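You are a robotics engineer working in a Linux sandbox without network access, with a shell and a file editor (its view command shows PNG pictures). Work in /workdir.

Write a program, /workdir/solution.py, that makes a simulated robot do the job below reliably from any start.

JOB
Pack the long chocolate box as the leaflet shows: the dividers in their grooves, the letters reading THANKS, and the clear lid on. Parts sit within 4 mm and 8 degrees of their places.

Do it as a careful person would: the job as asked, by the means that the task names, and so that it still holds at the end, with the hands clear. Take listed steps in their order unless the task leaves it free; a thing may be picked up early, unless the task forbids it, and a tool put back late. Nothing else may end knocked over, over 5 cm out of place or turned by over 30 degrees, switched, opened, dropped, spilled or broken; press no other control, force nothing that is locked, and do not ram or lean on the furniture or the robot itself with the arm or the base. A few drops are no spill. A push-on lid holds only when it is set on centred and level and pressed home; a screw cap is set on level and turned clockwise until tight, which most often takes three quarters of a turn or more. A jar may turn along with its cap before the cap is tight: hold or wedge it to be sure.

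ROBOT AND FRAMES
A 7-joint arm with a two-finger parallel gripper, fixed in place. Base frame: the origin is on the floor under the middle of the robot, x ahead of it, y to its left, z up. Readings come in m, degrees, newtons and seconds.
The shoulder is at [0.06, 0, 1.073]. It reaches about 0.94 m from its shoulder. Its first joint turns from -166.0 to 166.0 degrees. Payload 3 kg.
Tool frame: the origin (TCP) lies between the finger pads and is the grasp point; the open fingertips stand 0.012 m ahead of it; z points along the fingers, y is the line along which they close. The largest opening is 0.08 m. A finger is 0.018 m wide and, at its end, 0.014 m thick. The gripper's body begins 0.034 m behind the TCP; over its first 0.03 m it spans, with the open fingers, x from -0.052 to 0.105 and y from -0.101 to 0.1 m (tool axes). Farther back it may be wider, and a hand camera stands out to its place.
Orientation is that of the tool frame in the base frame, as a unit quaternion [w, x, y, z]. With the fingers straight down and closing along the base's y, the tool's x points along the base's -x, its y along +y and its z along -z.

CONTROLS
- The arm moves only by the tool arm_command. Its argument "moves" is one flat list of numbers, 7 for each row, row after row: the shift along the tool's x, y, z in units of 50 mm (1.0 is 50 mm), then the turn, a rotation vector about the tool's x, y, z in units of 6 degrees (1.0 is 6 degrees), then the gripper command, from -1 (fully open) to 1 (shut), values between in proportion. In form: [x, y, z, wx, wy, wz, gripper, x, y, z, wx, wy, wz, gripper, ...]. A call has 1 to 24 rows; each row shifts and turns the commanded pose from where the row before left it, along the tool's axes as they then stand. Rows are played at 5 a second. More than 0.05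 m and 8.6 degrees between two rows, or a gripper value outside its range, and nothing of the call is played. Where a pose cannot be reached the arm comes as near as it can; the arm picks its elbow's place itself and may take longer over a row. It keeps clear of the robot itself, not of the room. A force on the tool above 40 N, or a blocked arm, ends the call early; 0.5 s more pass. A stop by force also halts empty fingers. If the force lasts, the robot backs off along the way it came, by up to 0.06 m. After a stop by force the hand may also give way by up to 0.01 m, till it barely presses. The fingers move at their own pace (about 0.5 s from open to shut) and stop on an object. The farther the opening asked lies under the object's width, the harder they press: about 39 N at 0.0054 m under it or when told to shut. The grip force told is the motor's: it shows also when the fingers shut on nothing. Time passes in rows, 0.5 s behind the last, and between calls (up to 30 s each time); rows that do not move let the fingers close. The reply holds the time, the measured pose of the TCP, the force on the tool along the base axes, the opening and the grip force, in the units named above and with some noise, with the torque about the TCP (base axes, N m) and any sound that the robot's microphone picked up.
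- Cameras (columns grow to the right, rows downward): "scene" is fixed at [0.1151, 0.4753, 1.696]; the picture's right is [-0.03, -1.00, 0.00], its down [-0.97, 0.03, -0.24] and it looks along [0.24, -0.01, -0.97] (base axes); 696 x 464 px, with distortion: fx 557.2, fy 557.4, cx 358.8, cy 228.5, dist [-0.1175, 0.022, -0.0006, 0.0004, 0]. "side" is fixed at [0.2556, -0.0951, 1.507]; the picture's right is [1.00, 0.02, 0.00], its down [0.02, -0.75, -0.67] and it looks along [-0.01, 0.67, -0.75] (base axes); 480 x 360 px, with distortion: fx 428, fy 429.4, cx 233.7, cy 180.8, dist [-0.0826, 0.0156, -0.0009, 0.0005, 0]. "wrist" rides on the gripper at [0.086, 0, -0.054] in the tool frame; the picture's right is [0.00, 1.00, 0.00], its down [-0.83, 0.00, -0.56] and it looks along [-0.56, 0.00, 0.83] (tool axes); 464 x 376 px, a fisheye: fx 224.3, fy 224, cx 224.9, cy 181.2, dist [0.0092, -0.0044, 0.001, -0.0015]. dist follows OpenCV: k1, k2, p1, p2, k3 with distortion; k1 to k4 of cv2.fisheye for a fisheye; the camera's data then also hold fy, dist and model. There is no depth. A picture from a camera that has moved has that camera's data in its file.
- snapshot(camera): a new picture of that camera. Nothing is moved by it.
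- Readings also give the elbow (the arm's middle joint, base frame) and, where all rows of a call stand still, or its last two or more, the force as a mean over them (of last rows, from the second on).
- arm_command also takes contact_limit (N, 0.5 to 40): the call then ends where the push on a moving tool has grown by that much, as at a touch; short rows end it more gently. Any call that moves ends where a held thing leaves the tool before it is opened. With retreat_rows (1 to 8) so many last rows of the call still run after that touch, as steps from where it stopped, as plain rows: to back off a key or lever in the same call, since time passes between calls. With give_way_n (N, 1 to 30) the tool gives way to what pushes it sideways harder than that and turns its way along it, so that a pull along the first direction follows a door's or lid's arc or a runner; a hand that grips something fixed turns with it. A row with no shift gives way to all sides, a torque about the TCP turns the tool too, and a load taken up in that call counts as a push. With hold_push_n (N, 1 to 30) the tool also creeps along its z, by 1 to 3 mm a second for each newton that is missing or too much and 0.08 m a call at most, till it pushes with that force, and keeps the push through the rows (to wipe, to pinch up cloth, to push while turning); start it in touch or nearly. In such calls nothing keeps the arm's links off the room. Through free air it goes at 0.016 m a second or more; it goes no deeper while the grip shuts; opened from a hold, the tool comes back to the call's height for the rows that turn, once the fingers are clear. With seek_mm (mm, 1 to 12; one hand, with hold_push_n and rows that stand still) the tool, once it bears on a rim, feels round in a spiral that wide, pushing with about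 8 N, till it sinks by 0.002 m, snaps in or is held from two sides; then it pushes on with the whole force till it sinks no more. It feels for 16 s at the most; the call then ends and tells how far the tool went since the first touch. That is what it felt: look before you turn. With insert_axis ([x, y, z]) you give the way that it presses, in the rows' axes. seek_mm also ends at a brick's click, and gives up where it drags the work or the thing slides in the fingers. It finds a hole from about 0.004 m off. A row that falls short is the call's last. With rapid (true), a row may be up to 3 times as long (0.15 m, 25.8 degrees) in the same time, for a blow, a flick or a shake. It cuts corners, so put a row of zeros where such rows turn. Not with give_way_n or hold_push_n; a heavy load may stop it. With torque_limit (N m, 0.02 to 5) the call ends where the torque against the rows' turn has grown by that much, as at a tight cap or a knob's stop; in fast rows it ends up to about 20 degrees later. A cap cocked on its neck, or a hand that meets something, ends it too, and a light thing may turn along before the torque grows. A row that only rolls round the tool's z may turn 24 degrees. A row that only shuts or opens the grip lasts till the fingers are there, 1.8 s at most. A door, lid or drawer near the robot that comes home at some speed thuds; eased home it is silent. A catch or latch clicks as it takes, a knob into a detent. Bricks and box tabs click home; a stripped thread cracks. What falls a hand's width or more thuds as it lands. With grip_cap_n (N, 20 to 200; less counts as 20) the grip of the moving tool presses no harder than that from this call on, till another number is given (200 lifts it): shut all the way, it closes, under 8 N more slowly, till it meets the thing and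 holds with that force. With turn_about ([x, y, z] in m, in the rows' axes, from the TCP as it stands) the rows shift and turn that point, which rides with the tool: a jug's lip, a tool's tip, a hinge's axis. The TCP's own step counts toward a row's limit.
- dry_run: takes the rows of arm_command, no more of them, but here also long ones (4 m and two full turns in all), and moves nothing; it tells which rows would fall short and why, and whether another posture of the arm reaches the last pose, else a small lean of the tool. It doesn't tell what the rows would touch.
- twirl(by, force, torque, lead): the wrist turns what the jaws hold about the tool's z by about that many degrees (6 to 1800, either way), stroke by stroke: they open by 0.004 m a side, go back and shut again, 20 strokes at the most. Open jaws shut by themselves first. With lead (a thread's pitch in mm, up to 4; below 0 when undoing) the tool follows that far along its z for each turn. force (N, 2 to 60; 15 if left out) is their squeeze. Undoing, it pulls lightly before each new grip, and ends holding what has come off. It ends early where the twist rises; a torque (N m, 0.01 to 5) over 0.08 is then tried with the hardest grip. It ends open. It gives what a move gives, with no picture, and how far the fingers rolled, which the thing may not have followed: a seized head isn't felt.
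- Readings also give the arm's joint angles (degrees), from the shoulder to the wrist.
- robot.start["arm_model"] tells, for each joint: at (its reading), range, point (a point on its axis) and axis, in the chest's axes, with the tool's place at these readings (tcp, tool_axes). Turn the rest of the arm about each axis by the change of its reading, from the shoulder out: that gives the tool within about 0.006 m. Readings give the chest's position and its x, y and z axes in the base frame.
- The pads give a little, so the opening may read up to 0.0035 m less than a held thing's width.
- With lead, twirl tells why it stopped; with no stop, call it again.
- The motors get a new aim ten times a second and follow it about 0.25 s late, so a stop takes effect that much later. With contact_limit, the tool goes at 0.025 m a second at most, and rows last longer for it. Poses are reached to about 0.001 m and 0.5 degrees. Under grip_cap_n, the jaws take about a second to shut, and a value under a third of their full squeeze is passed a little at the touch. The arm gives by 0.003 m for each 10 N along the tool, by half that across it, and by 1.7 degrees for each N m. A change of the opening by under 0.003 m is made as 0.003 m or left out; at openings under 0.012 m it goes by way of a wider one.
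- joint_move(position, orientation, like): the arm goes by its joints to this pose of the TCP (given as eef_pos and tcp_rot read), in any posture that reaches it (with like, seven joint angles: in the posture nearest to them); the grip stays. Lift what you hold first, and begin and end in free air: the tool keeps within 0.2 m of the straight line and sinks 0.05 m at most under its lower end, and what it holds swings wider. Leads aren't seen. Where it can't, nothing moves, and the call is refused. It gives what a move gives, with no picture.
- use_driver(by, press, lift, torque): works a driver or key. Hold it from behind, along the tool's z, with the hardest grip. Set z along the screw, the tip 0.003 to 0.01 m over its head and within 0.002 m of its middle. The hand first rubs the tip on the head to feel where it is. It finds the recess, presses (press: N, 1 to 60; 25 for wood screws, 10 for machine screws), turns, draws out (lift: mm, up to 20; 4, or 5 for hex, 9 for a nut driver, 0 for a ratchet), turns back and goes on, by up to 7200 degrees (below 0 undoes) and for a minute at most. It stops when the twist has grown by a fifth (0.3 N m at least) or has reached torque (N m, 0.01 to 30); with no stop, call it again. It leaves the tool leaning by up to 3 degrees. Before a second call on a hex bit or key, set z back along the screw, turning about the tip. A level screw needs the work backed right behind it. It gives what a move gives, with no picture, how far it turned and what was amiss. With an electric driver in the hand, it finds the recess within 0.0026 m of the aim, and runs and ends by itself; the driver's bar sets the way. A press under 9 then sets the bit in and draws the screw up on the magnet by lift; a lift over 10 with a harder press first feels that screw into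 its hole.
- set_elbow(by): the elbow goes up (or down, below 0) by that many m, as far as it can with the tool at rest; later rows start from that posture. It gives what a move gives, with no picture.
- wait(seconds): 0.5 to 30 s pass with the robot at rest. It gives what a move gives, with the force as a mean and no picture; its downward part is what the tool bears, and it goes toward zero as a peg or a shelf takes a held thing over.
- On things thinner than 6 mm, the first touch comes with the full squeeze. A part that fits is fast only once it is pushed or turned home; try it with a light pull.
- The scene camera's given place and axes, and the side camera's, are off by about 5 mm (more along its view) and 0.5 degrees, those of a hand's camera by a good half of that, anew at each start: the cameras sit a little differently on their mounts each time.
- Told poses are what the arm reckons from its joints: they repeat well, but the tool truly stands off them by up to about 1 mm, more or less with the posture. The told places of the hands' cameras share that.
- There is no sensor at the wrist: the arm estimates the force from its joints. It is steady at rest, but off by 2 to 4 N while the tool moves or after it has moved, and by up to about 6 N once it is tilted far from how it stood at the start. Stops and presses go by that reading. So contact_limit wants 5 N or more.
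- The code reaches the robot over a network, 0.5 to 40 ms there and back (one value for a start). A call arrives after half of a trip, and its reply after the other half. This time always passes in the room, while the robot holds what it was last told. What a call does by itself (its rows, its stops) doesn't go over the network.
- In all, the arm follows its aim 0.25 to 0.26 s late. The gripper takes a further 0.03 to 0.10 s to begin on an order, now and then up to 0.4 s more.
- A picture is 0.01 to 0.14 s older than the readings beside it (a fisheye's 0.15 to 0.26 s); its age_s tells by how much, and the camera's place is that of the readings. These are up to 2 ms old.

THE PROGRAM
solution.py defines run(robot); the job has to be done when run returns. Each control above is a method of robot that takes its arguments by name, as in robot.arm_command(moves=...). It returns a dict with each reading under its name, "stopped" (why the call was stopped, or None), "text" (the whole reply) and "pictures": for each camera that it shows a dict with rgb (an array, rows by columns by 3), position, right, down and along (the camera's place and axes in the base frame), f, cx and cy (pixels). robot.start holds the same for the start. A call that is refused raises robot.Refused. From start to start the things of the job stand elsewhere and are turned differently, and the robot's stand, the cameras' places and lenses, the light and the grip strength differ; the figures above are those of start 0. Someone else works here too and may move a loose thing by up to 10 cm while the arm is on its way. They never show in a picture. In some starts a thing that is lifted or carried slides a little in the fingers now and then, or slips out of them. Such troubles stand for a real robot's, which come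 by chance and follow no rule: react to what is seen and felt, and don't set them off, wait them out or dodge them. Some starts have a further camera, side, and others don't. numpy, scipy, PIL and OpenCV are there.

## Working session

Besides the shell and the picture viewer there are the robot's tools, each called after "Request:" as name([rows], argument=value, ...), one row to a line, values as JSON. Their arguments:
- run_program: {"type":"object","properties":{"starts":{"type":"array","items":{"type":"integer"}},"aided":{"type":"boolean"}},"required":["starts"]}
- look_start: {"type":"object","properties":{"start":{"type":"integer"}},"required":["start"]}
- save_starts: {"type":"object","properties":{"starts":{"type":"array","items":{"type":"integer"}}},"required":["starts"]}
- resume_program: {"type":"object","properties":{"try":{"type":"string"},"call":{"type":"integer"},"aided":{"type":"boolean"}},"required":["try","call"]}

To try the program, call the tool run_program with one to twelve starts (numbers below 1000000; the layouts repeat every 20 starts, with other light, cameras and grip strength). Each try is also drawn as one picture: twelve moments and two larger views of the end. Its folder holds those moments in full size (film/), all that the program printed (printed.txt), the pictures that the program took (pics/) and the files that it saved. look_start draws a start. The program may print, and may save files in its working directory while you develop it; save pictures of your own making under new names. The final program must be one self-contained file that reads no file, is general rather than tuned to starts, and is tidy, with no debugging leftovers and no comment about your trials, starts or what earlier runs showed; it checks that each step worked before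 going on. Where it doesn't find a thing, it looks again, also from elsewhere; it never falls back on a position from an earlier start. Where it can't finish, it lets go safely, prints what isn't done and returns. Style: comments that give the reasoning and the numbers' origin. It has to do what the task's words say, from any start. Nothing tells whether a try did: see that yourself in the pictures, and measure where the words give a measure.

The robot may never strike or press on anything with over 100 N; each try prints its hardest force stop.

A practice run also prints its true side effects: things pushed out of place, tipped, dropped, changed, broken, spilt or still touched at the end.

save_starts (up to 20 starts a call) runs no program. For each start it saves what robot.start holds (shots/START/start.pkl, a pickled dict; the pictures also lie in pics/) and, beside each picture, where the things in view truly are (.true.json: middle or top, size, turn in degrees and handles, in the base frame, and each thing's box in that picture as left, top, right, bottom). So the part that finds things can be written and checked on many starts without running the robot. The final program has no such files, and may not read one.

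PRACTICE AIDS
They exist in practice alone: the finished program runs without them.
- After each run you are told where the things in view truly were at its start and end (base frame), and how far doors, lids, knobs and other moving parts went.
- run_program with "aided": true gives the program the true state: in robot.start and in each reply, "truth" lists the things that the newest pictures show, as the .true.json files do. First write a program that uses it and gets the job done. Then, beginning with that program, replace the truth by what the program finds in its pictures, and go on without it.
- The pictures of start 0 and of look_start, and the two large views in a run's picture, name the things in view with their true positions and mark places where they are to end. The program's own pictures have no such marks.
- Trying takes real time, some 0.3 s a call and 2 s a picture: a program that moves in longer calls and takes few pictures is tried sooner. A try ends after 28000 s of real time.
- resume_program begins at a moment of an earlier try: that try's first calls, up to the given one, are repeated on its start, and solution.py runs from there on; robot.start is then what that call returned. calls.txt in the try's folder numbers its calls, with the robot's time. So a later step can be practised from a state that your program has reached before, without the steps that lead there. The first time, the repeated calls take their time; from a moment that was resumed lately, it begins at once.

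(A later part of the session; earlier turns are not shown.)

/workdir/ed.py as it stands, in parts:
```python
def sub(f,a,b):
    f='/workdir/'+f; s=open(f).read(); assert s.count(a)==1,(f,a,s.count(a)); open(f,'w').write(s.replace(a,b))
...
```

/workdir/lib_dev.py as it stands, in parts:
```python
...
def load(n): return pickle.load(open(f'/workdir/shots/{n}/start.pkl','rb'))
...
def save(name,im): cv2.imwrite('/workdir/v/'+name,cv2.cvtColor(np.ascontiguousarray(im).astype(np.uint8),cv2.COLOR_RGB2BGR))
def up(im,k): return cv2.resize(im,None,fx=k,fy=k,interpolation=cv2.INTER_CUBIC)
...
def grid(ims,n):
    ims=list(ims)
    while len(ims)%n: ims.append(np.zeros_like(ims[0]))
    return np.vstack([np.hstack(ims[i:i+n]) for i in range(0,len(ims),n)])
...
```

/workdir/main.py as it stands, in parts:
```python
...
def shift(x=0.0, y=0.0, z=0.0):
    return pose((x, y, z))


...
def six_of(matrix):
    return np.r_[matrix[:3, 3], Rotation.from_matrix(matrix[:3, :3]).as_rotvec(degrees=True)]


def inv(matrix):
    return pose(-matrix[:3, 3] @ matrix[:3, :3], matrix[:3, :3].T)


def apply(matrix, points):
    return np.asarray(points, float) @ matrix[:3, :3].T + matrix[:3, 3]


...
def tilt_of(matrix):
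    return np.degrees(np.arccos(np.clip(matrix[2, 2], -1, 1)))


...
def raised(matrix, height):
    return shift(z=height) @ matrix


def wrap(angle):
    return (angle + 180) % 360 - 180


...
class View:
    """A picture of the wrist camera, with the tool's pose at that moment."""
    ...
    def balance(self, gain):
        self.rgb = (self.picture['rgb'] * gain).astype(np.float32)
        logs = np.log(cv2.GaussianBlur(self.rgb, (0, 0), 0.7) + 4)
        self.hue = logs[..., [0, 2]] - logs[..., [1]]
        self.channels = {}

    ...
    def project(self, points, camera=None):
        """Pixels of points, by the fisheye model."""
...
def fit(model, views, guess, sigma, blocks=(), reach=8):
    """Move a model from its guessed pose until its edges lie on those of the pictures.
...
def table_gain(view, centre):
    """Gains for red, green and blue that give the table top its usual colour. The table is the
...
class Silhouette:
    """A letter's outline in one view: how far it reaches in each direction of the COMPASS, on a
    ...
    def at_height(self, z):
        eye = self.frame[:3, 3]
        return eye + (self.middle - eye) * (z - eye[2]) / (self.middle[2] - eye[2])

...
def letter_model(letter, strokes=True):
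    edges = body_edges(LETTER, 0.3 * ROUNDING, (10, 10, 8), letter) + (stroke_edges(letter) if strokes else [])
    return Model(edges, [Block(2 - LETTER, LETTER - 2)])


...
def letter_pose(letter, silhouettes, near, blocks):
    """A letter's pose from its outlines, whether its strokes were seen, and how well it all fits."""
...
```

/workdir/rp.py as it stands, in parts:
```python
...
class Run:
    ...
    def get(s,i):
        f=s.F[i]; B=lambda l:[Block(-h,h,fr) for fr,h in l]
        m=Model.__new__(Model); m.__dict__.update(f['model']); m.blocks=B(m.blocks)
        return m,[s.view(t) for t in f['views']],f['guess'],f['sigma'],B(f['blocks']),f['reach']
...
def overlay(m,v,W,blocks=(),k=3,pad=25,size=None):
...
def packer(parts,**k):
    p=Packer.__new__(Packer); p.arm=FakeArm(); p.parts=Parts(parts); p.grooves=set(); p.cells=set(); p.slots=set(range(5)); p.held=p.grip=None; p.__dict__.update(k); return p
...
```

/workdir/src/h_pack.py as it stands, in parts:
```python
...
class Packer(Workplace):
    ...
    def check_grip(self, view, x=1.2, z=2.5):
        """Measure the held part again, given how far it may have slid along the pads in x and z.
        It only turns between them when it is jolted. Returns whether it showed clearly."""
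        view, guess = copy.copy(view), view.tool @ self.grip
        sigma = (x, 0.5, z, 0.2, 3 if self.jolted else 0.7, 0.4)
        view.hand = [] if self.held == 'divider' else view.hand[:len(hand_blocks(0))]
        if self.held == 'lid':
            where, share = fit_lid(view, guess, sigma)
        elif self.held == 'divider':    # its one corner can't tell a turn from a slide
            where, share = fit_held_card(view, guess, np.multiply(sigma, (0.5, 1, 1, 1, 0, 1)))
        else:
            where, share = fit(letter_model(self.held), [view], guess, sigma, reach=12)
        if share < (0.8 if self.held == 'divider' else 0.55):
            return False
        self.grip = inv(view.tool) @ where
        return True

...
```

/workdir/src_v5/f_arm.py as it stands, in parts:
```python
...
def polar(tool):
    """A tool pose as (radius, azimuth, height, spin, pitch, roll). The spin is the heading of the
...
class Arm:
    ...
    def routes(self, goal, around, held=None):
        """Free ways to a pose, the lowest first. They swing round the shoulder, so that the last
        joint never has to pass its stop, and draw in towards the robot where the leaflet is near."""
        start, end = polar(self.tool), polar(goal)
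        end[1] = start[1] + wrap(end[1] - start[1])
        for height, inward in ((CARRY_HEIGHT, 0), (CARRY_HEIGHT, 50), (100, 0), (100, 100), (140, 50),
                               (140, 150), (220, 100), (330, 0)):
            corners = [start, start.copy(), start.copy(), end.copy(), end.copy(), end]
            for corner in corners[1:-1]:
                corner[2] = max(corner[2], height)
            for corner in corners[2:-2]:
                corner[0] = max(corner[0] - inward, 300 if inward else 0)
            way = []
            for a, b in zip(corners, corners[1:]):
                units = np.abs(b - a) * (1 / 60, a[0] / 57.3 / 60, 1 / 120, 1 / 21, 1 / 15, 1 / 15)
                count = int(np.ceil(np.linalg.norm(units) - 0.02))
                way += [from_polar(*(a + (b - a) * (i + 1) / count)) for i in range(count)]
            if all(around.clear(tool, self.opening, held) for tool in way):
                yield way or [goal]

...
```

View /workdir/v/a.png

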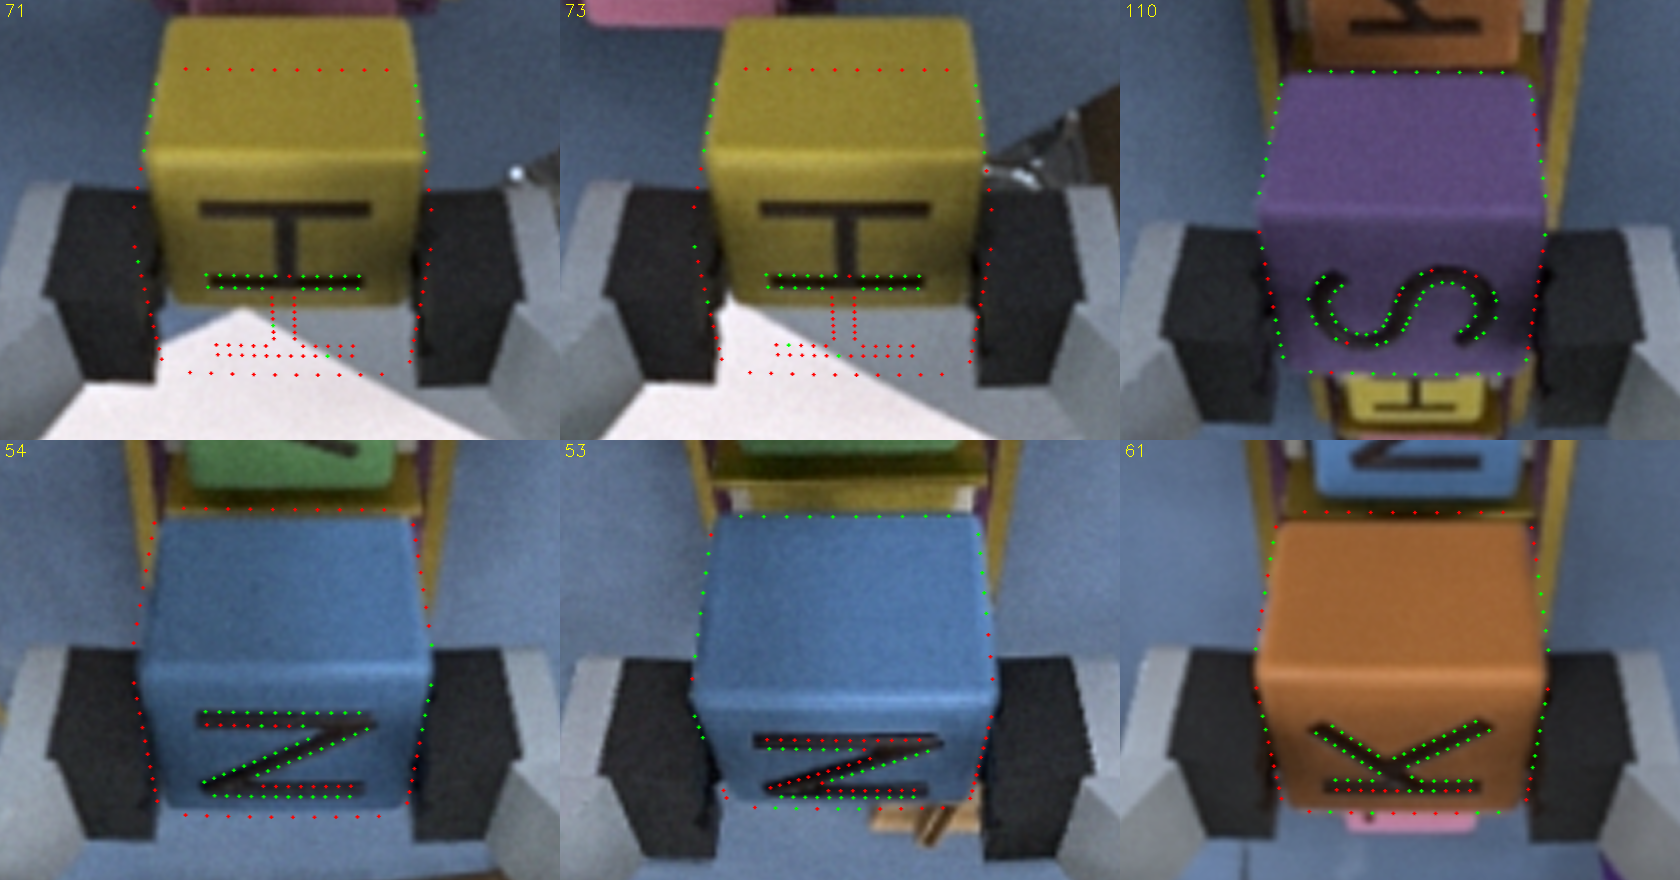

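```bash
cd /workdir && cat > theld.py <<'EOF'
from rp import *
for d in sorted(glob.glob('runs/030_*')):
    r=Run(d[5:])
    for i,f in enumerate(r.F):
        if f['caller'].endswith('insert/check_grip') and len(f['model']['points'])>100:
            m,vs,g,s,b,reach=r.get(i); vs[0].hand=vs[0].hand[:7]
            out=f"{d[-3:]} {i:3} p{f['views'][0][0]:<3} {m.names[0]} old {f['out'][1]:.2f} {six_of(inv(g)@f['out'][0])[[0,2,4]].round(1)}"
            for sig in ((1.2,.5,2.5,.2,.7,.4),(2,.5,2.5,.3,4,.5)):
                w,sh=max((fit(m,vs,g@shift(z=z),sig,reach=12) for z in (0,-4,-8)),key=lambda o:o[1])
                out+=f" | {sh:.2f} {six_of(inv(g)@w)[[0,2,4]].round(1)}"
            print(out)
EOF
time python theld.py
```

```text
124  46 p31  T old 0.73 [ 0.1 -0.2 -0.2] | 0.77 [ 0.9 -1.1 -0.1] | 0.77 [ 0.7 -0.8 -0.4]
124  77 p71  H old 0.31 [0.4 1.  0.4] | 0.91 [-0.9 -7.7  0.7] | 0.91 [-1.1 -7.5  0.9]
124  79 p72  H old 0.30 [0.2 1.3 0.1] | 0.90 [-1.2 -7.5  0.8] | 0.89 [-1.6 -7.2  1. ]
124  81 p73  H old 0.31 [0.4 1.  0.4] | 0.88 [-1.2 -7.5  0.8] | 0.87 [-1.6 -7.2  1.1]
124  86 p78  H old 0.79 [-0.6 -0.7 -0. ] | 0.79 [-0.6 -0.7 -0. ] | 0.79 [-0.7 -0.6 -0.1]
124  93 p84  A old 0.84 [ 0.3 -0.3 -0.2] | 0.84 [ 0.3 -0.3 -0.2] | 0.84 [ 0.4 -0.3 -0.3]
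124 102 p93  N old 0.84 [ 1.2 -1.4 -1. ] | 0.86 [ 2.1 -1.9 -1.2] | 0.87 [ 2.3 -2.  -1.5]
124 109 p99  K old 0.78 [ 0.8 -0.4  0.7] | 0.79 [ 0.5 -0.6  0.6] | 0.77 [ 1.  -0.3  1.1]
124 118 p110 S old 0.79 [ 0.3 -4.6 -1.7] | 0.79 [ 0.3 -4.6 -1.7] | 0.82 [ 0.3 -4.5 -3. ]
126  46 p31  T old 0.74 [ 0.7  0.2 -0.5] | 0.77 [ 0.4 -0.  -0.6] | 0.71 [ 0.4 -0.1 -1.4]
126  55 p42  H old 0.75 [-0.2 -0.2  1. ] | 0.78 [-0.4 -0.4  1. ] | 0.78 [-0.6 -0.5  1.2]
126  62 p48  A old 0.74 [1.1 0.7 1.7] | 0.77 [0.3 0.2 0.8] | 0.76 [0.5 0.3 1.7]
126  69 p54  N old 0.53 [-1.8  0.7 -1.2] | 0.70 [-0.5 -0.2 -0.9] | 0.58 [-0.3 -0.1 -2.2]
126  71 p55  N old 0.61 [-1.8  0.6 -0.9] | 0.69 [-0.7 -0.1 -1. ] | 0.56 [-0.5 -0.1 -2.1]
126  80 p64  K old 0.74 [ 0.3 -0.   0.8] | 0.77 [ 0.4 -0.1  0.3] | 0.71 [-0.3 -0.2  2.4]
126  87 p70  S old 0.76 [-0.5 -0.7 -0.3] | 0.76 [-0.5 -0.7 -0.3] | 0.80 [-0.5 -0.8 -0.7]
129  53 p45  H old 0.57 [-0.9  0.5  0.2] | 0.72 [-0.2 -0.1 -0.6] | 0.64 [-0.6  0.3 -1.2]
129  62 p54  A old 0.80 [ 0.1 -0.3  0.3] | 0.82 [-0.4 -0.7  0.3] | 0.83 [-0.3 -0.6  0.4]
129  69 p60  N old 0.69 [ 1.2 -1.3 -0.7] | 0.72 [ 1.4 -1.4 -0.7] | 0.71 [ 1.5 -1.5 -2.7]
129  76 p66  K old 0.73 [-0.3 -0.4  1. ] | 0.73 [-0.3 -0.4  1. ] | 0.73 [-0.6 -0.3  2.7]
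129  83 p72  S old 0.84 [ 1.2 -0.6 -0.1] | 0.84 [ 1.2 -0.6 -0.1] | 0.84 [ 1.4 -0.7 -0. ]
133  46 p31  T old 0.81 [-0.5 -0.6 -0.4] | 0.81 [-0.5 -0.6 -0.4] | 0.76 [-0.7 -0.6 -1.8]
133  53 p37  H old 0.68 [-1.9  0.1 -0.9] | 0.68 [-1.9  0.1 -0.9] | 0.70 [-1.8  0.1 -1.5]
133  60 p43  A old 0.75 [ 0.3 -0.4  0.7] | 0.75 [ 0.3 -0.4  0.7] | 0.76 [ 0.7 -0.1  1.1]
133  69 p52  N old 0.67 [ 1.5 -0.7 -0.6] | 0.67 [ 1.5 -0.7 -0.6] | 0.64 [ 1.3 -0.7 -3.1]
133  76 p58  K old 0.83 [ 0.8 -1.3 -0.7] | 0.84 [ 1.2 -1.7 -0.6] | 0.85 [ 1.5 -1.8 -0.7]
133  83 p64  S old 0.82 [-0.3 -1.2  0.2] | 0.82 [-0.3 -1.2  0.2] | 0.82 [-0.4 -1.2  0.5]
136  49 p35  T old 0.71 [ 1.   0.6 -0.9] | 0.72 [ 0.6  0.3 -1. ] | 0.72 [ 0.2  0.  -2.5]
136  56 p41  H old 0.77 [-0.3 -0.1 -0.8] | 0.82 [-0.  -0.3 -0.8] | 0.73 [ 0.3 -0.5 -1.7]
136  63 p47  A old 0.65 [ 0.6 -0.2 -0.3] | 0.66 [ 0.2 -0.5 -0.4] | 0.77 [1.2 0.1 0.2]
136  70 p53  N old 0.50 [ 2.1 -0.2 -0.6] | 0.50 [ 2.1 -0.2 -0.6] | 0.64 [ 2.3 -0.4 -3.3]
136  72 p54  N old 0.58 [ 0.4  0.3 -2.4] | 0.58 [ 0.4  0.3 -2.4] | 0.61 [ 1.3  0.1 -3.3]
136  79 p60  K old 0.65 [ 0.3 -0.2 -0.8] | 0.65 [ 0.2 -0.3 -0.8] | 0.68 [0.2 0.6 4. ]
136  86 p66  S old 0.75 [-0.3 -0.6  0.1] | 0.77 [-0.4 -0.7  0.1] | 0.79 [-0.5 -0.7  0.3]
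137  46 p31  T old 0.75 [-0.6 -0.8 -0.7] | 0.76 [-1.  -1.1 -0.7] | 0.78 [-1.9 -1.7 -2.8]
137  53 p37  H old 0.66 [-0.7 -0.2 -0.6] | 0.72 [-0.2 -0.6 -0.6] | 0.75 [ 0.2 -0.9 -0.7]
137  60 p43  A old 0.73 [ 1.2 -0.7 -1.1] | 0.73 [ 1.2 -0.7 -1.1] | 0.73 [ 2.  -1.  -2.1]
137  69 p52  N old 0.59 [2.  0.9 0.4] | 0.66 [-0.1 -0.3  0.8] | 0.58 [-0.4 -0.3  1.8]
137  78 p61  K old 0.65 [ 2.2  0.7 -0.4] | 0.71 [ 1.   0.  -0.2] | 0.70 [ 0.7 -0.1 -0.5]
137  85 p67  S old 0.80 [ 0.3 -0.6  0.4] | 0.80 [ 0.3 -0.6  0.4] | 0.82 [ 0.3 -0.6  0.8]
138  46 p31  T old 0.72 [-0.3  0.3  0.2] | 0.75 [-0.4  0.2  0.2] | 0.83 [-0.5  0.1  0.4]
138  60 p51  A old 0.89 [-1.3 -0.6  1.2] | 0.89 [-1.3 -0.6  1.2] | 0.88 [-1.3 -0.7  1.6]
138  67 p57  N old 0.66 [ 0.2  0.1 -1.3] | 0.67 [ 0.4  0.  -1.3] | 0.66 [ 0.6 -0.  -1.8]
138  74 p63  K old 0.59 [ 1.1  1.  -0.3] | 0.65 [-0.2  0.3 -0.1] | 0.64 [ 3.2  2.1 -0.5]
138  81 p69  S old 0.80 [-0.7 -0.9 -0.4] | 0.82 [-0.6 -0.9 -0.2] | 0.80 [-0.7 -1.  -0.4]
138  90 p78  H old 0.84 [ 0.5 -2.2 -0.8] | 0.84 [ 0.5 -2.2 -0.8] | 0.85 [ 0.6 -2.3 -1. ]
139  46 p31  T old 0.75 [ 0.6 -0.6 -0.4] | 0.76 [ 0.1 -1.  -0.5] | 0.78 [ 0.3 -0.8 -1.6]
139  53 p37  H old 0.72 [-0.8 -0.3  0.5] | 0.75 [-0.9 -0.4  0.4] | 0.76 [-1.1 -0.5  0.6]
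139  60 p43  A old 0.66 [-0.4  0.9  3.1] | 0.76 [0.2 1.  1. ] | 0.67 [-0.9  0.7  3.3]
139  67 p49  N old 0.69 [-0.4 -0.3 -0.2] | 0.71 [-0.1 -0.4 -0.2] | 0.73 [ 3.  -2.  -1.7]
139  74 p55  K old 0.62 [ 1.1 -0.5 -0.3] | 0.65 [ 1.2 -0.5 -0.5] | 0.67 [ 1.1 -0.6 -0.7]
139  81 p61  S old 0.71 [-0.9 -0.9  0.4] | 0.71 [-0.9 -0.9  0.4] | 0.70 [-1.  -0.9  0.6]
real	0m11.800s
user	0m11.753s
sys	0m0.225s
```

```bash
cd /workdir && cat > theld.py <<'EOF'
from rp import *
R={}
S=((1.2,.5,2.5,.2,.7,.4),(.3,.5,2.5,.2,.3,.4),(.1,.5,2.5,.2,.1,.4))
for d in sorted(glob.glob('runs/030_*')+glob.glob('runs/017_*')):
    r=Run(d[5:])
    for i,f in enumerate(r.F):
        if f['caller'].endswith('insert/check_grip') and len(f['model']['points'])>100:
            m,vs,g,s,b,reach=r.get(i); vs[0].hand=vs[0].hand[:7]; L=m.names[0]; m=letter_model(L)
            row=[f['out'][1],*six_of(inv(g)@f['out'][0])[[0,2,4]]]
            for sig in S:
                w,sh=max((fit(m,vs,g@shift(z=z),sig,reach=8) for z in (0,-4,-8)),key=lambda o:o[1])
                row+=[sh,*six_of(inv(g)@w)[[0,2,4]]]
            R.setdefault(L,[]).append(row)
            if max(abs(np.array(row)[2::4]))>2 or min(row[::4])<.5: print(d[-3:],i,L,np.round(row,1))
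for L,a in R.items():
    a=np.array(a); a=a[np.abs(a[:,6])<2.1]; print(L,len(a),'mean',a.mean(0).round(2)); print('     std ',a.std(0).round(2))
EOF
time python theld.py
```

```text
105 80 N [ 0.5  0.3  0.  -1.4  0.5  0.3  0.  -1.4  0.5  0.   0.  -0.4  0.4 -0.  -0.1 -0. ]
105 82 N [ 0.5 -0.4  0.1 -1.2  0.5 -0.2  0.1 -1.3  0.5  0.1  0.1 -0.4  0.4  0.   0.  -0. ]
113 67 A [ 0.8 -0.1 -3.8  1.9  0.9 -0.6 -4.2  1.   0.8 -0.2 -3.9  0.3  0.8 -0.  -3.8  0. ]
124 77 H [ 0.3  0.4  1.   0.4  0.9 -0.9 -7.7  0.7  0.9 -0.2 -8.2  0.3  0.9 -0.  -8.3  0. ]
124 79 H [ 0.3  0.2  1.3  0.1  0.9 -1.3 -7.5  0.8  0.9 -0.3 -8.1  0.3  0.9 -0.  -8.3  0.1]
124 81 H [ 0.3  0.4  1.   0.4  0.9 -1.2 -7.5  0.8  0.9 -0.2 -8.2  0.3  0.9 -0.  -8.3  0. ]
124 118 S [ 0.8  0.3 -4.6 -1.7  0.8  0.3 -4.6 -1.7  0.7  0.2 -4.5 -0.5  0.7  0.  -4.4 -0.1]
136 70 N [ 0.5  2.1 -0.2 -0.6  0.6 -0.6  0.5 -1.4  0.5  0.1 -0.1 -0.3  0.5  0.  -0.2 -0. ]
138 90 H [ 0.8  0.5 -2.2 -0.8  0.8  0.5 -2.2 -0.8  0.8  0.1 -2.  -0.3  0.8  0.  -1.9 -0. ]
T 14 mean [ 0.74  0.26 -0.16 -0.34  0.75  0.22 -0.33 -0.34  0.74  0.02 -0.3  -0.03  0.74  0.   -0.28 -0.  ]
     std  [0.05 0.51 0.45 0.55 0.05 0.63 0.56 0.61 0.05 0.12 0.34 0.1  0.06 0.01 0.36 0.01]
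H 14 mean [ 0.7  -0.35 -0.08  0.11  0.73 -0.39 -0.25  0.17  0.7  -0.01 -0.33 -0.03  0.7  -0.   -0.36 -0.01]
     std  [0.08 0.66 0.43 0.86 0.08 0.57 0.33 0.87 0.09 0.09 0.49 0.18 0.07 0.01 0.49 0.02]
A 15 mean [ 0.76  0.18 -0.11  0.34  0.77  0.12 -0.19  0.14  0.75 -0.   -0.25  0.05  0.74 -0.   -0.25  0.01]
     std  [0.07 0.71 0.46 1.02 0.07 0.66 0.5  0.64 0.07 0.13 0.35 0.17 0.07 0.02 0.37 0.02]
N 19 mean [ 0.63  0.72  0.05 -0.62  0.66  0.68 -0.1  -0.62  0.64  0.04 -0.13 -0.13  0.63  0.   -0.14 -0.01]
     std  [0.11 1.18 0.89 0.87 0.12 1.03 0.91 0.96 0.11 0.11 0.42 0.18 0.11 0.01 0.43 0.02]
K 14 mean [ 0.7   0.69 -0.15  0.17  0.73  0.44 -0.31  0.09  0.73  0.12 -0.48 -0.04  0.72  0.02 -0.53 -0.01]
     std  [0.07 0.61 0.54 0.72 0.06 0.63 0.36 0.6  0.06 0.12 0.37 0.2  0.06 0.01 0.39 0.02]
S 13 mean [ 0.77  0.09 -0.89 -0.06  0.78  0.11 -0.91 -0.04  0.77  0.01 -0.54 -0.01  0.75 -0.   -0.42 -0.  ]
     std  [0.04 0.87 0.25 0.52 0.04 0.9  0.28 0.51 0.05 0.26 0.21 0.18 0.07 0.03 0.26 0.02]
real	0m40.996s
user	0m39.812s
sys	0m0.713s
```

```bash
cd /workdir && cat > /tmp/e.py <<'EOF'
from ed import *
f='src/h_pack.py'
sub(f,'''        """Measure the held part again, given how far it may have slid along the pads in x and z.
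        It only turns between them when it is jolted. Returns whether it showed clearly."""
        view, guess = copy.copy(view), view.tool @ self.grip
        sigma = (x, 0.5, z, 0.2, 3 if self.jolted else 0.7, 0.4)
''','''        """Measure the held part again, given how far it may have slid along the pads in x and z.
        Unless it is jolted, it only slides down. Returns whether it showed clearly."""
        view, guess = copy.copy(view), view.tool @ self.grip
        sigma = (x, 0.5, z, 0.2, 0.7, 0.4)
''')
sub(f,'''        else:
            where, share = fit(letter_model(self.held), [view], guess, sigma, reach=12)
''','''        else:                           # from one guess alone, a stroke may be taken for its neighbour
            sigma = np.multiply(sigma, (1, 1, 1, 1, 4, 1) if self.jolted else (0.25, 1, 1, 1, 0.5, 1))
            where, share = max((fit(letter_model(self.held), [view], raised(guess, -slide), sigma) for slide in (0, 4, 8)),
                               key=lambda result: result[1])
''')
f='src/f_arm.py'
sub(f,'''        joint never has to pass its stop, and draw in towards the robot where the leaflet is near."""
        start, end = polar(self.tool), polar(goal)
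        end[1] = start[1] + wrap(end[1] - start[1])
''','''        joint never has to pass its stop, and draw in towards the robot where the leaflet is near.
        The hand makes its large turns 340 mm or more from the shoulder, clear of the robot's body."""
        start, end = polar(self.tool), polar(goal)
        end[1] = start[1] + wrap(end[1] - start[1])
        turning = np.abs(end - start)[3:].max() > 30
''')
sub(f,"max(corner[0] - inward, 300 if inward else 0)","max(corner[0] - inward, 340 if inward or turning else 0)")
EOF
python /tmp/e.py && python build.py log; ./tr.sh 030_start124 200 283 | grep -v snapshot | cut -c1-130; python ls.py 030_start124 '' 48 76 | cut -c1-110
```

```text
202 pic42 fetch_letter/measure_letter/close_views/look_from/go rows=5 t=234.1 p=[0.4567, -0.1941, 0.8104] f=[0.2, 1.2, -1.2] w=0.0
204 pic43 fetch_letter/take_letter/set_opening rows=2 t=237.2 p=[0.4567, -0.1938, 0.8104] f=[0.0, 1.1, -1.3] w=0.0374 
206 pic43 fetch_letter/take_letter/lo/go rows=16 t=240.9 p=[0.4462, -0.1007, 0.795] f=[-0.4, -3.4, -2.7] w=0.0374 miss [ 0.1 -0.6 
208 pic44 fetch_letter/take_letter/pick rows=4 t=242.3 p=[0.4119, -0.1358, 0.7812] f=[-1.3, -1.2, -0.5] w=0.0374 miss [-0.1 0.4 -0
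209 pic44 fetch_letter/take_letter/pick rows=6 t=244.0 p=[0.4117, -0.1362, 0.7571] f=[0.0, -0.9, -0.1] w=0.0374 miss [ 0.4 0.2 -0.
210 pic44 fetch_letter/take_letter/pick/take/set_opening rows=2 t=245.3 p=[0.4118, -0.1362, 0.7571] f=[0.7, -0.2, -1.1] w=0.0244 
211 pic44 fetch_letter/take_letter/lift rows=4 t=246.7 p=[0.4122, -0.1366, 0.7955] f=[-0.3, 0.6, -2.1] w=0.0244 miss [ 0. -0.6 -0.
213 pic44 recover/put_back/set_down/lower/go rows=2 t=247.6 p=[0.4121, -0.1367, 0.7954] f=[-1.3, 1.3, -1.5] w=0.0244 miss [ 0.1 -0
214 pic44 recover/put_back/set_down/lower rows=2 t=248.5 p=[0.4109, -0.1363, 0.7719] f=[-0.3, 0.0, 0.1] w=0.0244 miss [ 0.6 0.7 0.
215 pic44 recover/put_back/set_down/lower rows=6 t=250.2 p=[0.4127, -0.136, 0.7575] f=[0.5, -1.7, 0.6] w=0.0244 miss [-0.8 -0.3 0.
216 pic44 recover/put_back/set_down/release/set_opening rows=2 t=251.1 p=[0.4127, -0.136, 0.7575] f=[0.5, -1.7, 0.9] w=0.0362 
217 pic44 recover/put_back/set_down/release/lift rows=4 t=252.4 p=[0.4128, -0.136, 0.795] f=[0.1, -0.5, -2.8] w=0.0362 miss [-0.1 
218 pic44 fetch_letter/set_opening rows=2 t=253.5 p=[0.4129, -0.136, 0.7949] f=[0.0, -0.3, -2.6] w=0.0798 
220 pic44 fetch_letter/measure_letter/close_views/look_from/go rows=3 t=254.7 p=[0.4871, -0.1383, 0.8103] f=[-2.2, 0.1, -1.7] w=0.
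223 pic45 fetch_letter/measure_letter/close_views/look_from/go rows=5 t=256.4 p=[0.4074, -0.0619, 0.8098] f=[0.2, -0.7, 0.1] w=0.0
225 pic46 fetch_letter/take_letter/set_opening rows=2 t=259.7 p=[0.4075, -0.0621, 0.8098] f=[0.3, -0.6, 0.2] w=0.0348 
227 pic46 fetch_letter/take_letter/lo/go rows=3 t=260.8 p=[0.4476, -0.1003, 0.7949] f=[-2.3, 0.3, -1.2] w=0.0348 miss [-0.3 0.1 0.
230 pic47 recover/search/look_from/go rows=7 t=263.0 p=[0.3921, -0.1389, 0.925] f=[-0.4, -1.5, -0.4] w=0.0348 miss [ 0.5 0.1 -0.2 
233 pic48 recover/search/look_from/go rows=9 t=265.4 p=[0.4001, -0.1209, 0.9249] f=[-1.2, -0.2, -1.6] w=0.0348 miss [-0.3 -0.3 -0.
235 pic49 fetch_letter/set_opening rows=2 t=266.9 p=[0.4, -0.1209, 0.9249] f=[-1.2, 0.0, -1.5] w=0.0795 
237 pic49 fetch_letter/measure_letter/close_views/look_from/go rows=7 t=268.9 p=[0.4015, -0.21, 0.8095] f=[-1.9, 0.9, -0.4] w=0.07
240 pic50 fetch_letter/measure_letter/close_views/look_from/go rows=5 t=270.6 p=[0.4896, -0.1425, 0.8097] f=[-0.9, -1.8, 0.0] w=0.
243 pic51 fetch_letter/measure_letter/close_views/look_from/go rows=4 t=272.3 p=[0.3661, -0.1549, 0.8099] f=[1.0, -1.0, 0.3] w=0.0
246 pic52 fetch_letter/measure_letter/close_views/look_from/go rows=5 t=274.2 p=[0.446, -0.0944, 0.8097] f=[-3.3, -1.2, -1.0] w=0.
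249 pic53 fetch_letter/measure_letter/close_views/look_from/go rows=5 t=276.6 p=[0.4576, -0.1932, 0.8103] f=[-0.9, 1.3, -1.9] w=0.
251 pic54 fetch_letter/take_letter/set_opening rows=2 t=279.3 p=[0.4576, -0.193, 0.8103] f=[-0.8, 1.3, -1.9] w=0.0377 
253 pic54 fetch_letter/take_letter/lo/go rows=16 t=283.1 p=[0.4469, -0.101, 0.7955] f=[0.1, 0.4, -0.9] w=0.0377 miss [ 0.4 -1. -0.
255 pic55 fetch_letter/take_letter/pick rows=4 t=284.4 p=[0.4132, -0.1361, 0.7808] f=[-1.6, 0.2, -0.5] w=0.0377 miss [0.1 0.3 0.1 
256 pic55 fetch_letter/take_letter/pick rows=6 t=286.2 p=[0.4129, -0.1356, 0.7573] f=[-1.2, -0.9, -0.1] w=0.0377 miss [-0.1 0.9 -0
257 pic55 fetch_letter/take_letter/pick/take/set_opening rows=2 t=287.7 p=[0.4133, -0.1357, 0.7572] f=[-1.3, -0.5, -1.6] w=0.0241 
258 pic55 fetch_letter/take_letter/lift rows=4 t=289.0 p=[0.4133, -0.1355, 0.7948] f=[-2.6, -0.2, -0.9] w=0.0241 miss [-0.1 0.1 0.
260 pic55 fetch_letter/set_down/lower/go rows=5 t=291.0 p=[0.3393, -0.0262, 0.7952] f=[0.8, -0.3, 0.8] w=0.0241 miss [ 0.7 -0.4 -0
261 pic55 fetch_letter/set_down/lower rows=2 t=292.2 p=[0.3396, -0.0251, 0.7642] f=[1.0, -0.8, -1.4] w=0.0241 miss [-0.5 -0.2 -0.2
262 pic55 fetch_letter/set_down/lower rows=6 t=293.9 p=[0.3398, -0.026, 0.7504] f=[0.7, -0.4, 0.2] w=0.0241 miss [ 0.3 -0.7 -0.4 -
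263 pic55 fetch_letter/set_down/release/set_opening rows=2 t=295.0 p=[0.3398, -0.026, 0.7504] f=[0.9, -0.2, 0.7] w=0.0542 
264 pic55 fetch_letter/set_down/release/lift rows=4 t=296.3 p=[0.3401, -0.0255, 0.7951] f=[0.7, -1.4, -2.1] w=0.0542 miss [-0.6 -0
265 pic55 fetch_letter/set_opening rows=2 t=297.4 p=[0.3401, -0.0257, 0.7951] f=[0.9, -1.0, -2.2] w=0.08 
267 pic55 fetch_letter/measure_letter/close_views/look_from/go rows=3 t=298.5 p=[0.4103, -0.003, 0.8104] f=[-0.4, 0.1, -0.4] w=0.0
270 pic56 fetch_letter/measure_letter/close_views/look_from/go rows=3 t=299.9 p=[0.3779, -0.0595, 0.8102] f=[0.9, -0.1, -0.9] w=0.
273 pic57 fetch_letter/measure_letter/close_views/look_from/go rows=5 t=302.0 p=[0.37, 0.038, 0.81] f=[-0.5, -2.3, -0.3] w=0.08 mi
276 pic58 fetch_letter/measure_letter/close_views/look_from/go rows=13 t=305.8 p=[0.3843, -0.0855, 0.8096] f=[-0.1, 1.2, -0.8] w=0
279 pic59 fetch_letter/measure_letter/close_views/look_from/go rows=4 t=307.9 p=[0.3947, 0.0242, 0.8103] f=[0.6, -2.9, -0.2] w=0.0
281 pic60 fetch_letter/take_letter/set_opening rows=2 t=310.9 p=[0.3947, 0.0243, 0.8105] f=[0.7, -2.9, -0.3] w=0.042 
283 pic60 fetch_letter/take_letter/lo/go rows=24 t=316.3 p=[0.3253, -0.0138, 0.7971] f=[0.5, 1.1, 0.1] w=0.042 
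48 shows/refit p33 0.84 -0.4 -0.2 -0.2 0.3 -0.0 -0.0
49 place_letter/shows p33 1.00 -0.3 -0.2 0.5 0.8 -0.6 -0.4
50 measure_letter/letter_pose p34,35 0.73 0.1 1.3 -1.4 -4.4 3.2 -0.3
51 fetch_letter/take_letter p36 0.85 -0.7 -1.9 -0.0 -0.0 0.0 -0.5
52 measure_letter/letter_pose p39,40 0.85 -0.2 1.0 -0.5 4.0 0.4 -1.0
53 measure_letter/letter_pose p39,40,41 0.82 -0.1 0.9 -0.7 5.4 0.6 -1.0
54 measure_letter/letter_pose p39,40,41,42 0.83 0.0 1.0 -0.7 5.5 1.0 -0.3
55 measure_letter/letter_pose p39,40,41,42,43 0.81 0.0 1.2 -0.9 4.5 0.8 -1.3
56 fetch_letter/take_letter p44 0.80 0.7 -0.1 0.3 -0.2 -0.5 -0.3
57 measure_letter/letter_pose p45,46 0.88 1.0 -0.7 -0.2 -2.8 0.4 -3.1
58 fetch_letter/take_letter p47 0.47 -0.6 -0.1 0.7 0.8 -1.0 -0.0
59 measure_letter/letter_pose p50,51 0.85 0.3 0.8 -0.5 4.2 1.7 4.5
60 measure_letter/letter_pose p50,51,52 0.82 -0.3 1.0 -0.4 4.1 1.3 -1.4
61 measure_letter/letter_pose p50,51,52,53 0.79 -0.1 0.9 -0.4 4.6 1.0 -1.4
62 measure_letter/letter_pose p50,51,52,53,54 0.75 -0.1 1.3 -0.7 3.0 1.4 -1.7
63 fetch_letter/take_letter p55 0.80 1.0 -0.1 0.6 -0.1 -0.9 -0.4
64 measure_letter/letter_pose p56,57 0.87 -1.0 -2.2 -0.9 -4.3 0.6 5.4
65 measure_letter/letter_pose p56,57,58 0.74 -2.6 1.4 -1.0 -0.2 3.8 3.4
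66 measure_letter/letter_pose p56,57,58,59 0.81 -1.9 1.0 -0.2 -1.0 0.4 2.7
67 measure_letter/letter_pose p56,57,58,59,60 0.61 0.7 -1.1 0.1 1.2 0.1 -1.0
68 fetch_letter/take_letter p61 0.98 -0.1 -0.0 -0.8 -0.4 -0.2 -0.0
69 measure_letter/letter_pose p62,63 0.86 -0.2 0.9 -0.4 3.8 0.8 -1.5
70 measure_letter/letter_pose p62,63,64 0.74 0.1 0.8 -0.5 3.0 -0.9 -3.9
71 measure_letter/letter_pose p62,63,64,65 0.80 -1.0 -0.2 -0.4 0.3 1.1 -4.5
72 measure_letter/letter_pose p62,63,64,65,66 0.80 -0.1 0.7 -0.2 -0.2 -0.6 -3.8
73 fetch_letter/take_letter p67 0.93 0.4 0.0 -1.1 0.3 -0.4 0.1
74 measure_letter/letter_pose p68,69 0.85 1.5 1.3 3.2 2.5 -0.2 1.2
75 fetch_letter/take_letter p70 0.86 0.3 0.3 0.2 0.0 -0.5 -0.2
```

```bash
cd /workdir && cat > ld_lib.py <<'EOF'
from rp import *
D=[]
for d in sorted(glob.glob('/workdir/runs/029_*')):
    for e in pickle.load(open(d+'/ldrops.pkl','rb')):
        if not e['truth']: continue
        e['t']=e['truth'][0]; e['c']=np.array(e['t']['centre'])*1e3-(0,0,720); e['V']=[]
        for pic,m in e['views']:
            v=View(pic,80,m,1); v.balance(table_gain(v,v.tool[:2,3])); e['V'].append(v)
        e['l']=apply(inv(e['parts'][e['what']]),e['c'])
        if e['c'][2]>17 and np.linalg.norm(e['c'][:2]-e['at'])<60: D.append(e)
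def crop(v,c,im=None,r=55,k=2):
    x,y=v.project(c[None])[0].astype(int); im=v.rgb if im is None else im
    im=cv2.copyMakeBorder(im.clip(0,255).astype(np.uint8),r,r,r,r,0); return up(im[y:y+2*r,x:x+2*r],k)
EOF
python -c "
from ld_lib import *
ims=[]
for i,e in enumerate(D):
    print(i,e['letter'],e['what'],e['l'].round(),e['t'].get('tilt'),len(e['V']))
    for v in e['V'][:2]:
        im=crop(v,e['c']); cv2.putText(im,str(i),(3,14),0,.5,(255,255,255)); ims.append(im)
print(D[0]['t'])
save('a.png',grid(ims,8))
"
```

```text
0 A box [-93.  -3.  28.] 67 4
1 T box [-57.  -0.  23.] 90 4
2 N box [14. -0. 23.] 90 4
3 H box [87.  1. 21.] 40 4
4 N box [-89.  -1.  31.] 56 4
5 A rack [ 14. -54.  27.] 19 4
6 H box [-17.   7.  35.] 50 4
7 S box [14.  0. 25.] 90 4
8 T box [51.  1. 24.] 90 4
9 S box [-87.   1.  23.] 52 4
10 H rack [ -9. -55.  25.] 90 4
11 K box [-37. -12.  42.] 1 4
12 T box [14.  1. 25.] 90 4
13 A rack [-10.  51.  27.] 26 4
14 N rack [ -6. -50.  28.] 17 4
15 K box [-17.  -1.  24.] 90 4
16 S box [ 33. -17.  41.] 1 4
17 H box [86.  0. 29.] 52 4
{'name': 'green letter chocolate', 'centre': [0.352, 0.214, 0.75], 'size': [0.03, 0.03, 0.025], 'yaw': -110.0, 'tilt': 67, 'foot_top_z': [0.727, 0.774]}
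```

View /workdir/v/a.png

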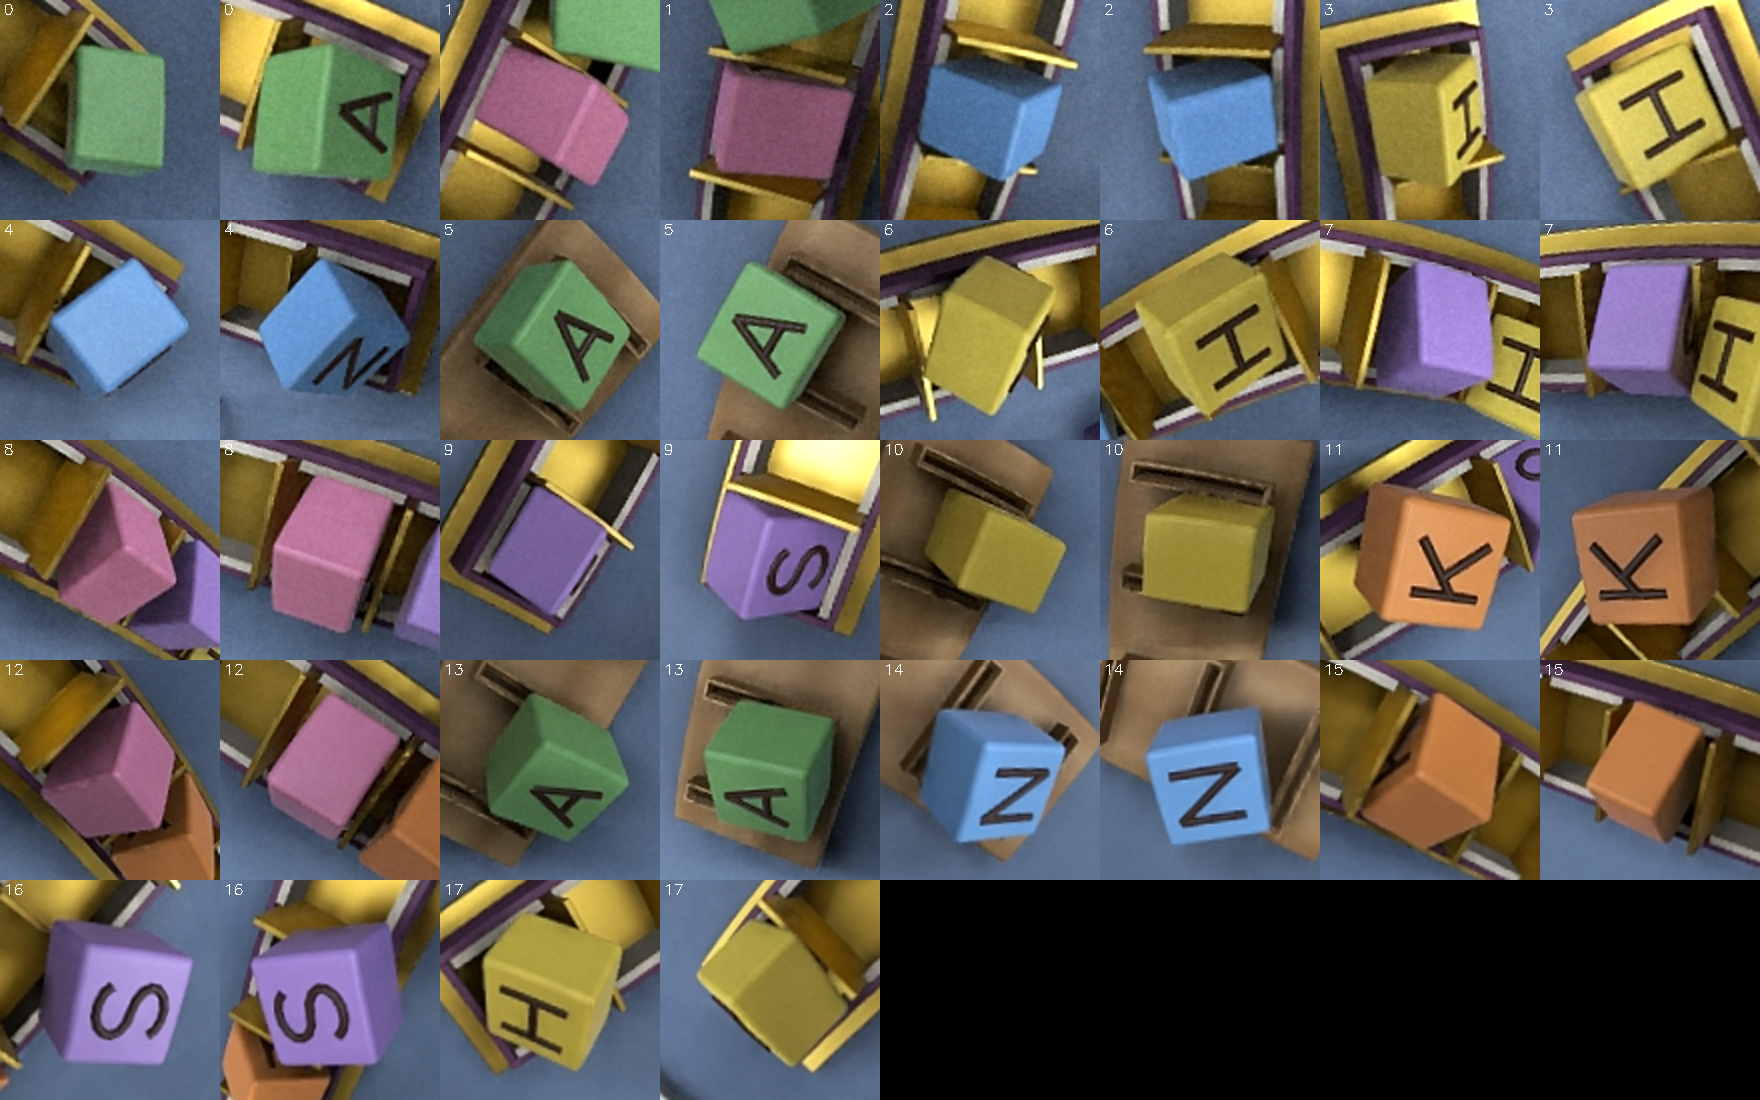

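```bash
cd /workdir && cat > tld.py <<'EOF'
from ld_lib import *
import sys
ims=[]
for i,e in enumerate(D):
    L=e['letter']; p=packer(e['parts'],grooves=set(range(5)),slots=set())
    blocks=p.blocks('box','rack','leaflet')
    near=np.r_[e['c'][:2]+(4,-3),27]; S=[]
    for v in e['V']:
        s=Silhouette(v,L,near,blocks)
        if s.found: S.append(s); near=s.at_height(27)
    out=f"{i} {L} {e['what']} tilt {e['t'].get('tilt')} found {len(S)}"
    if len(S)>1:
        for k in (2,len(S)):
            W,read,share=letter_pose(L,S[:k],near,blocks)
            out+=f" | {(W[:3,3]-e['c']).round()} {tilt_of(W):.0f} {read} {share:.2f}"
        for v in e['V'][:2]:
            im=overlay(letter_model(L,read),v,W,blocks,2,size=(220,220)); cv2.putText(im,str(i),(3,14),0,.5,(255,255,255)); ims.append(im)
    print(out)
save('a.png',grid(ims,8))
EOF
python tld.py
```

```text
0 A box tilt 67 found 4 | [1. 1. 1.] 66 True 0.76 | [1. 1. 0.] 67 True 0.68
1 T box tilt 90 found 4 | [3. 2. 5.] 81 False 0.47 | [1. 0. 3.] 91 False 0.79
2 N box tilt 90 found 4 | [-0.  1. -4.] 102 False 0.38 | [ 1. -0.  0.] 86 False 0.53
3 H box tilt 40 found 4 | [ 0. -1.  3.] 152 False 0.44 | [ 1.  1. -0.] 143 False 0.45
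4 N box tilt 56 found 4 | [ 0.  1. -2.] 125 False 0.68 | [-0.  1. -2.] 55 True 0.56
5 A rack tilt 19 found 4 | [ 0.  1. -2.] 18 True 0.98 | [ 0.  1. -2.] 18 True 0.92
6 H box tilt 50 found 3 | [0. 2. 2.] 134 False 0.50 | [-3.  5. -7.] 101 False 0.37
7 S box tilt 90 found 4 | [-0.  1. -4.] 128 False 0.65 | [ 1. -0. -0.] 86 False 0.70
8 T box tilt 90 found 4 | [1. 0. 4.] 89 False 0.79 | [ 1. -0.  4.] 90 False 0.83
9 S box tilt 52 found 4 | [ 1.  2. -3.] 132 False 0.59 | [-0.  1. -4.] 130 False 0.66
10 H rack tilt 90 found 2 | [-12.   2.  14.] 152 False 0.31 | [-12.   2.  14.] 152 False 0.31
11 K box tilt 1 found 4 | [-1. -1.  0.] 0 True 0.82 | [-1. -0. -0.] 0 True 0.80
12 T box tilt 90 found 4 | [ 2.  3. -4.] 161 False 0.44 | [-0. -0.  0.] 88 False 0.74
13 A rack tilt 26 found 4 | [ 0.  0. -2.] 25 True 0.99 | [-0.  0. -2.] 25 True 0.94
14 N rack tilt 17 found 4 | [-0.  1. -3.] 19 True 0.82 | [-0.  2. -4.] 15 True 0.67
15 K box tilt 90 found 4 | [-1. -2. -2.] 114 False 0.33 | [1. 0. 1.] 91 True 0.59
16 S box tilt 1 found 4 | [-0.  0. -0.] 0 True 0.86 | [-0.  0. -0.] 0 True 0.77
17 H box tilt 52 found 3 | [-2. -0.  0.] 50 True 0.58 | [-1. -0.  0.] 130 False 0.63
```

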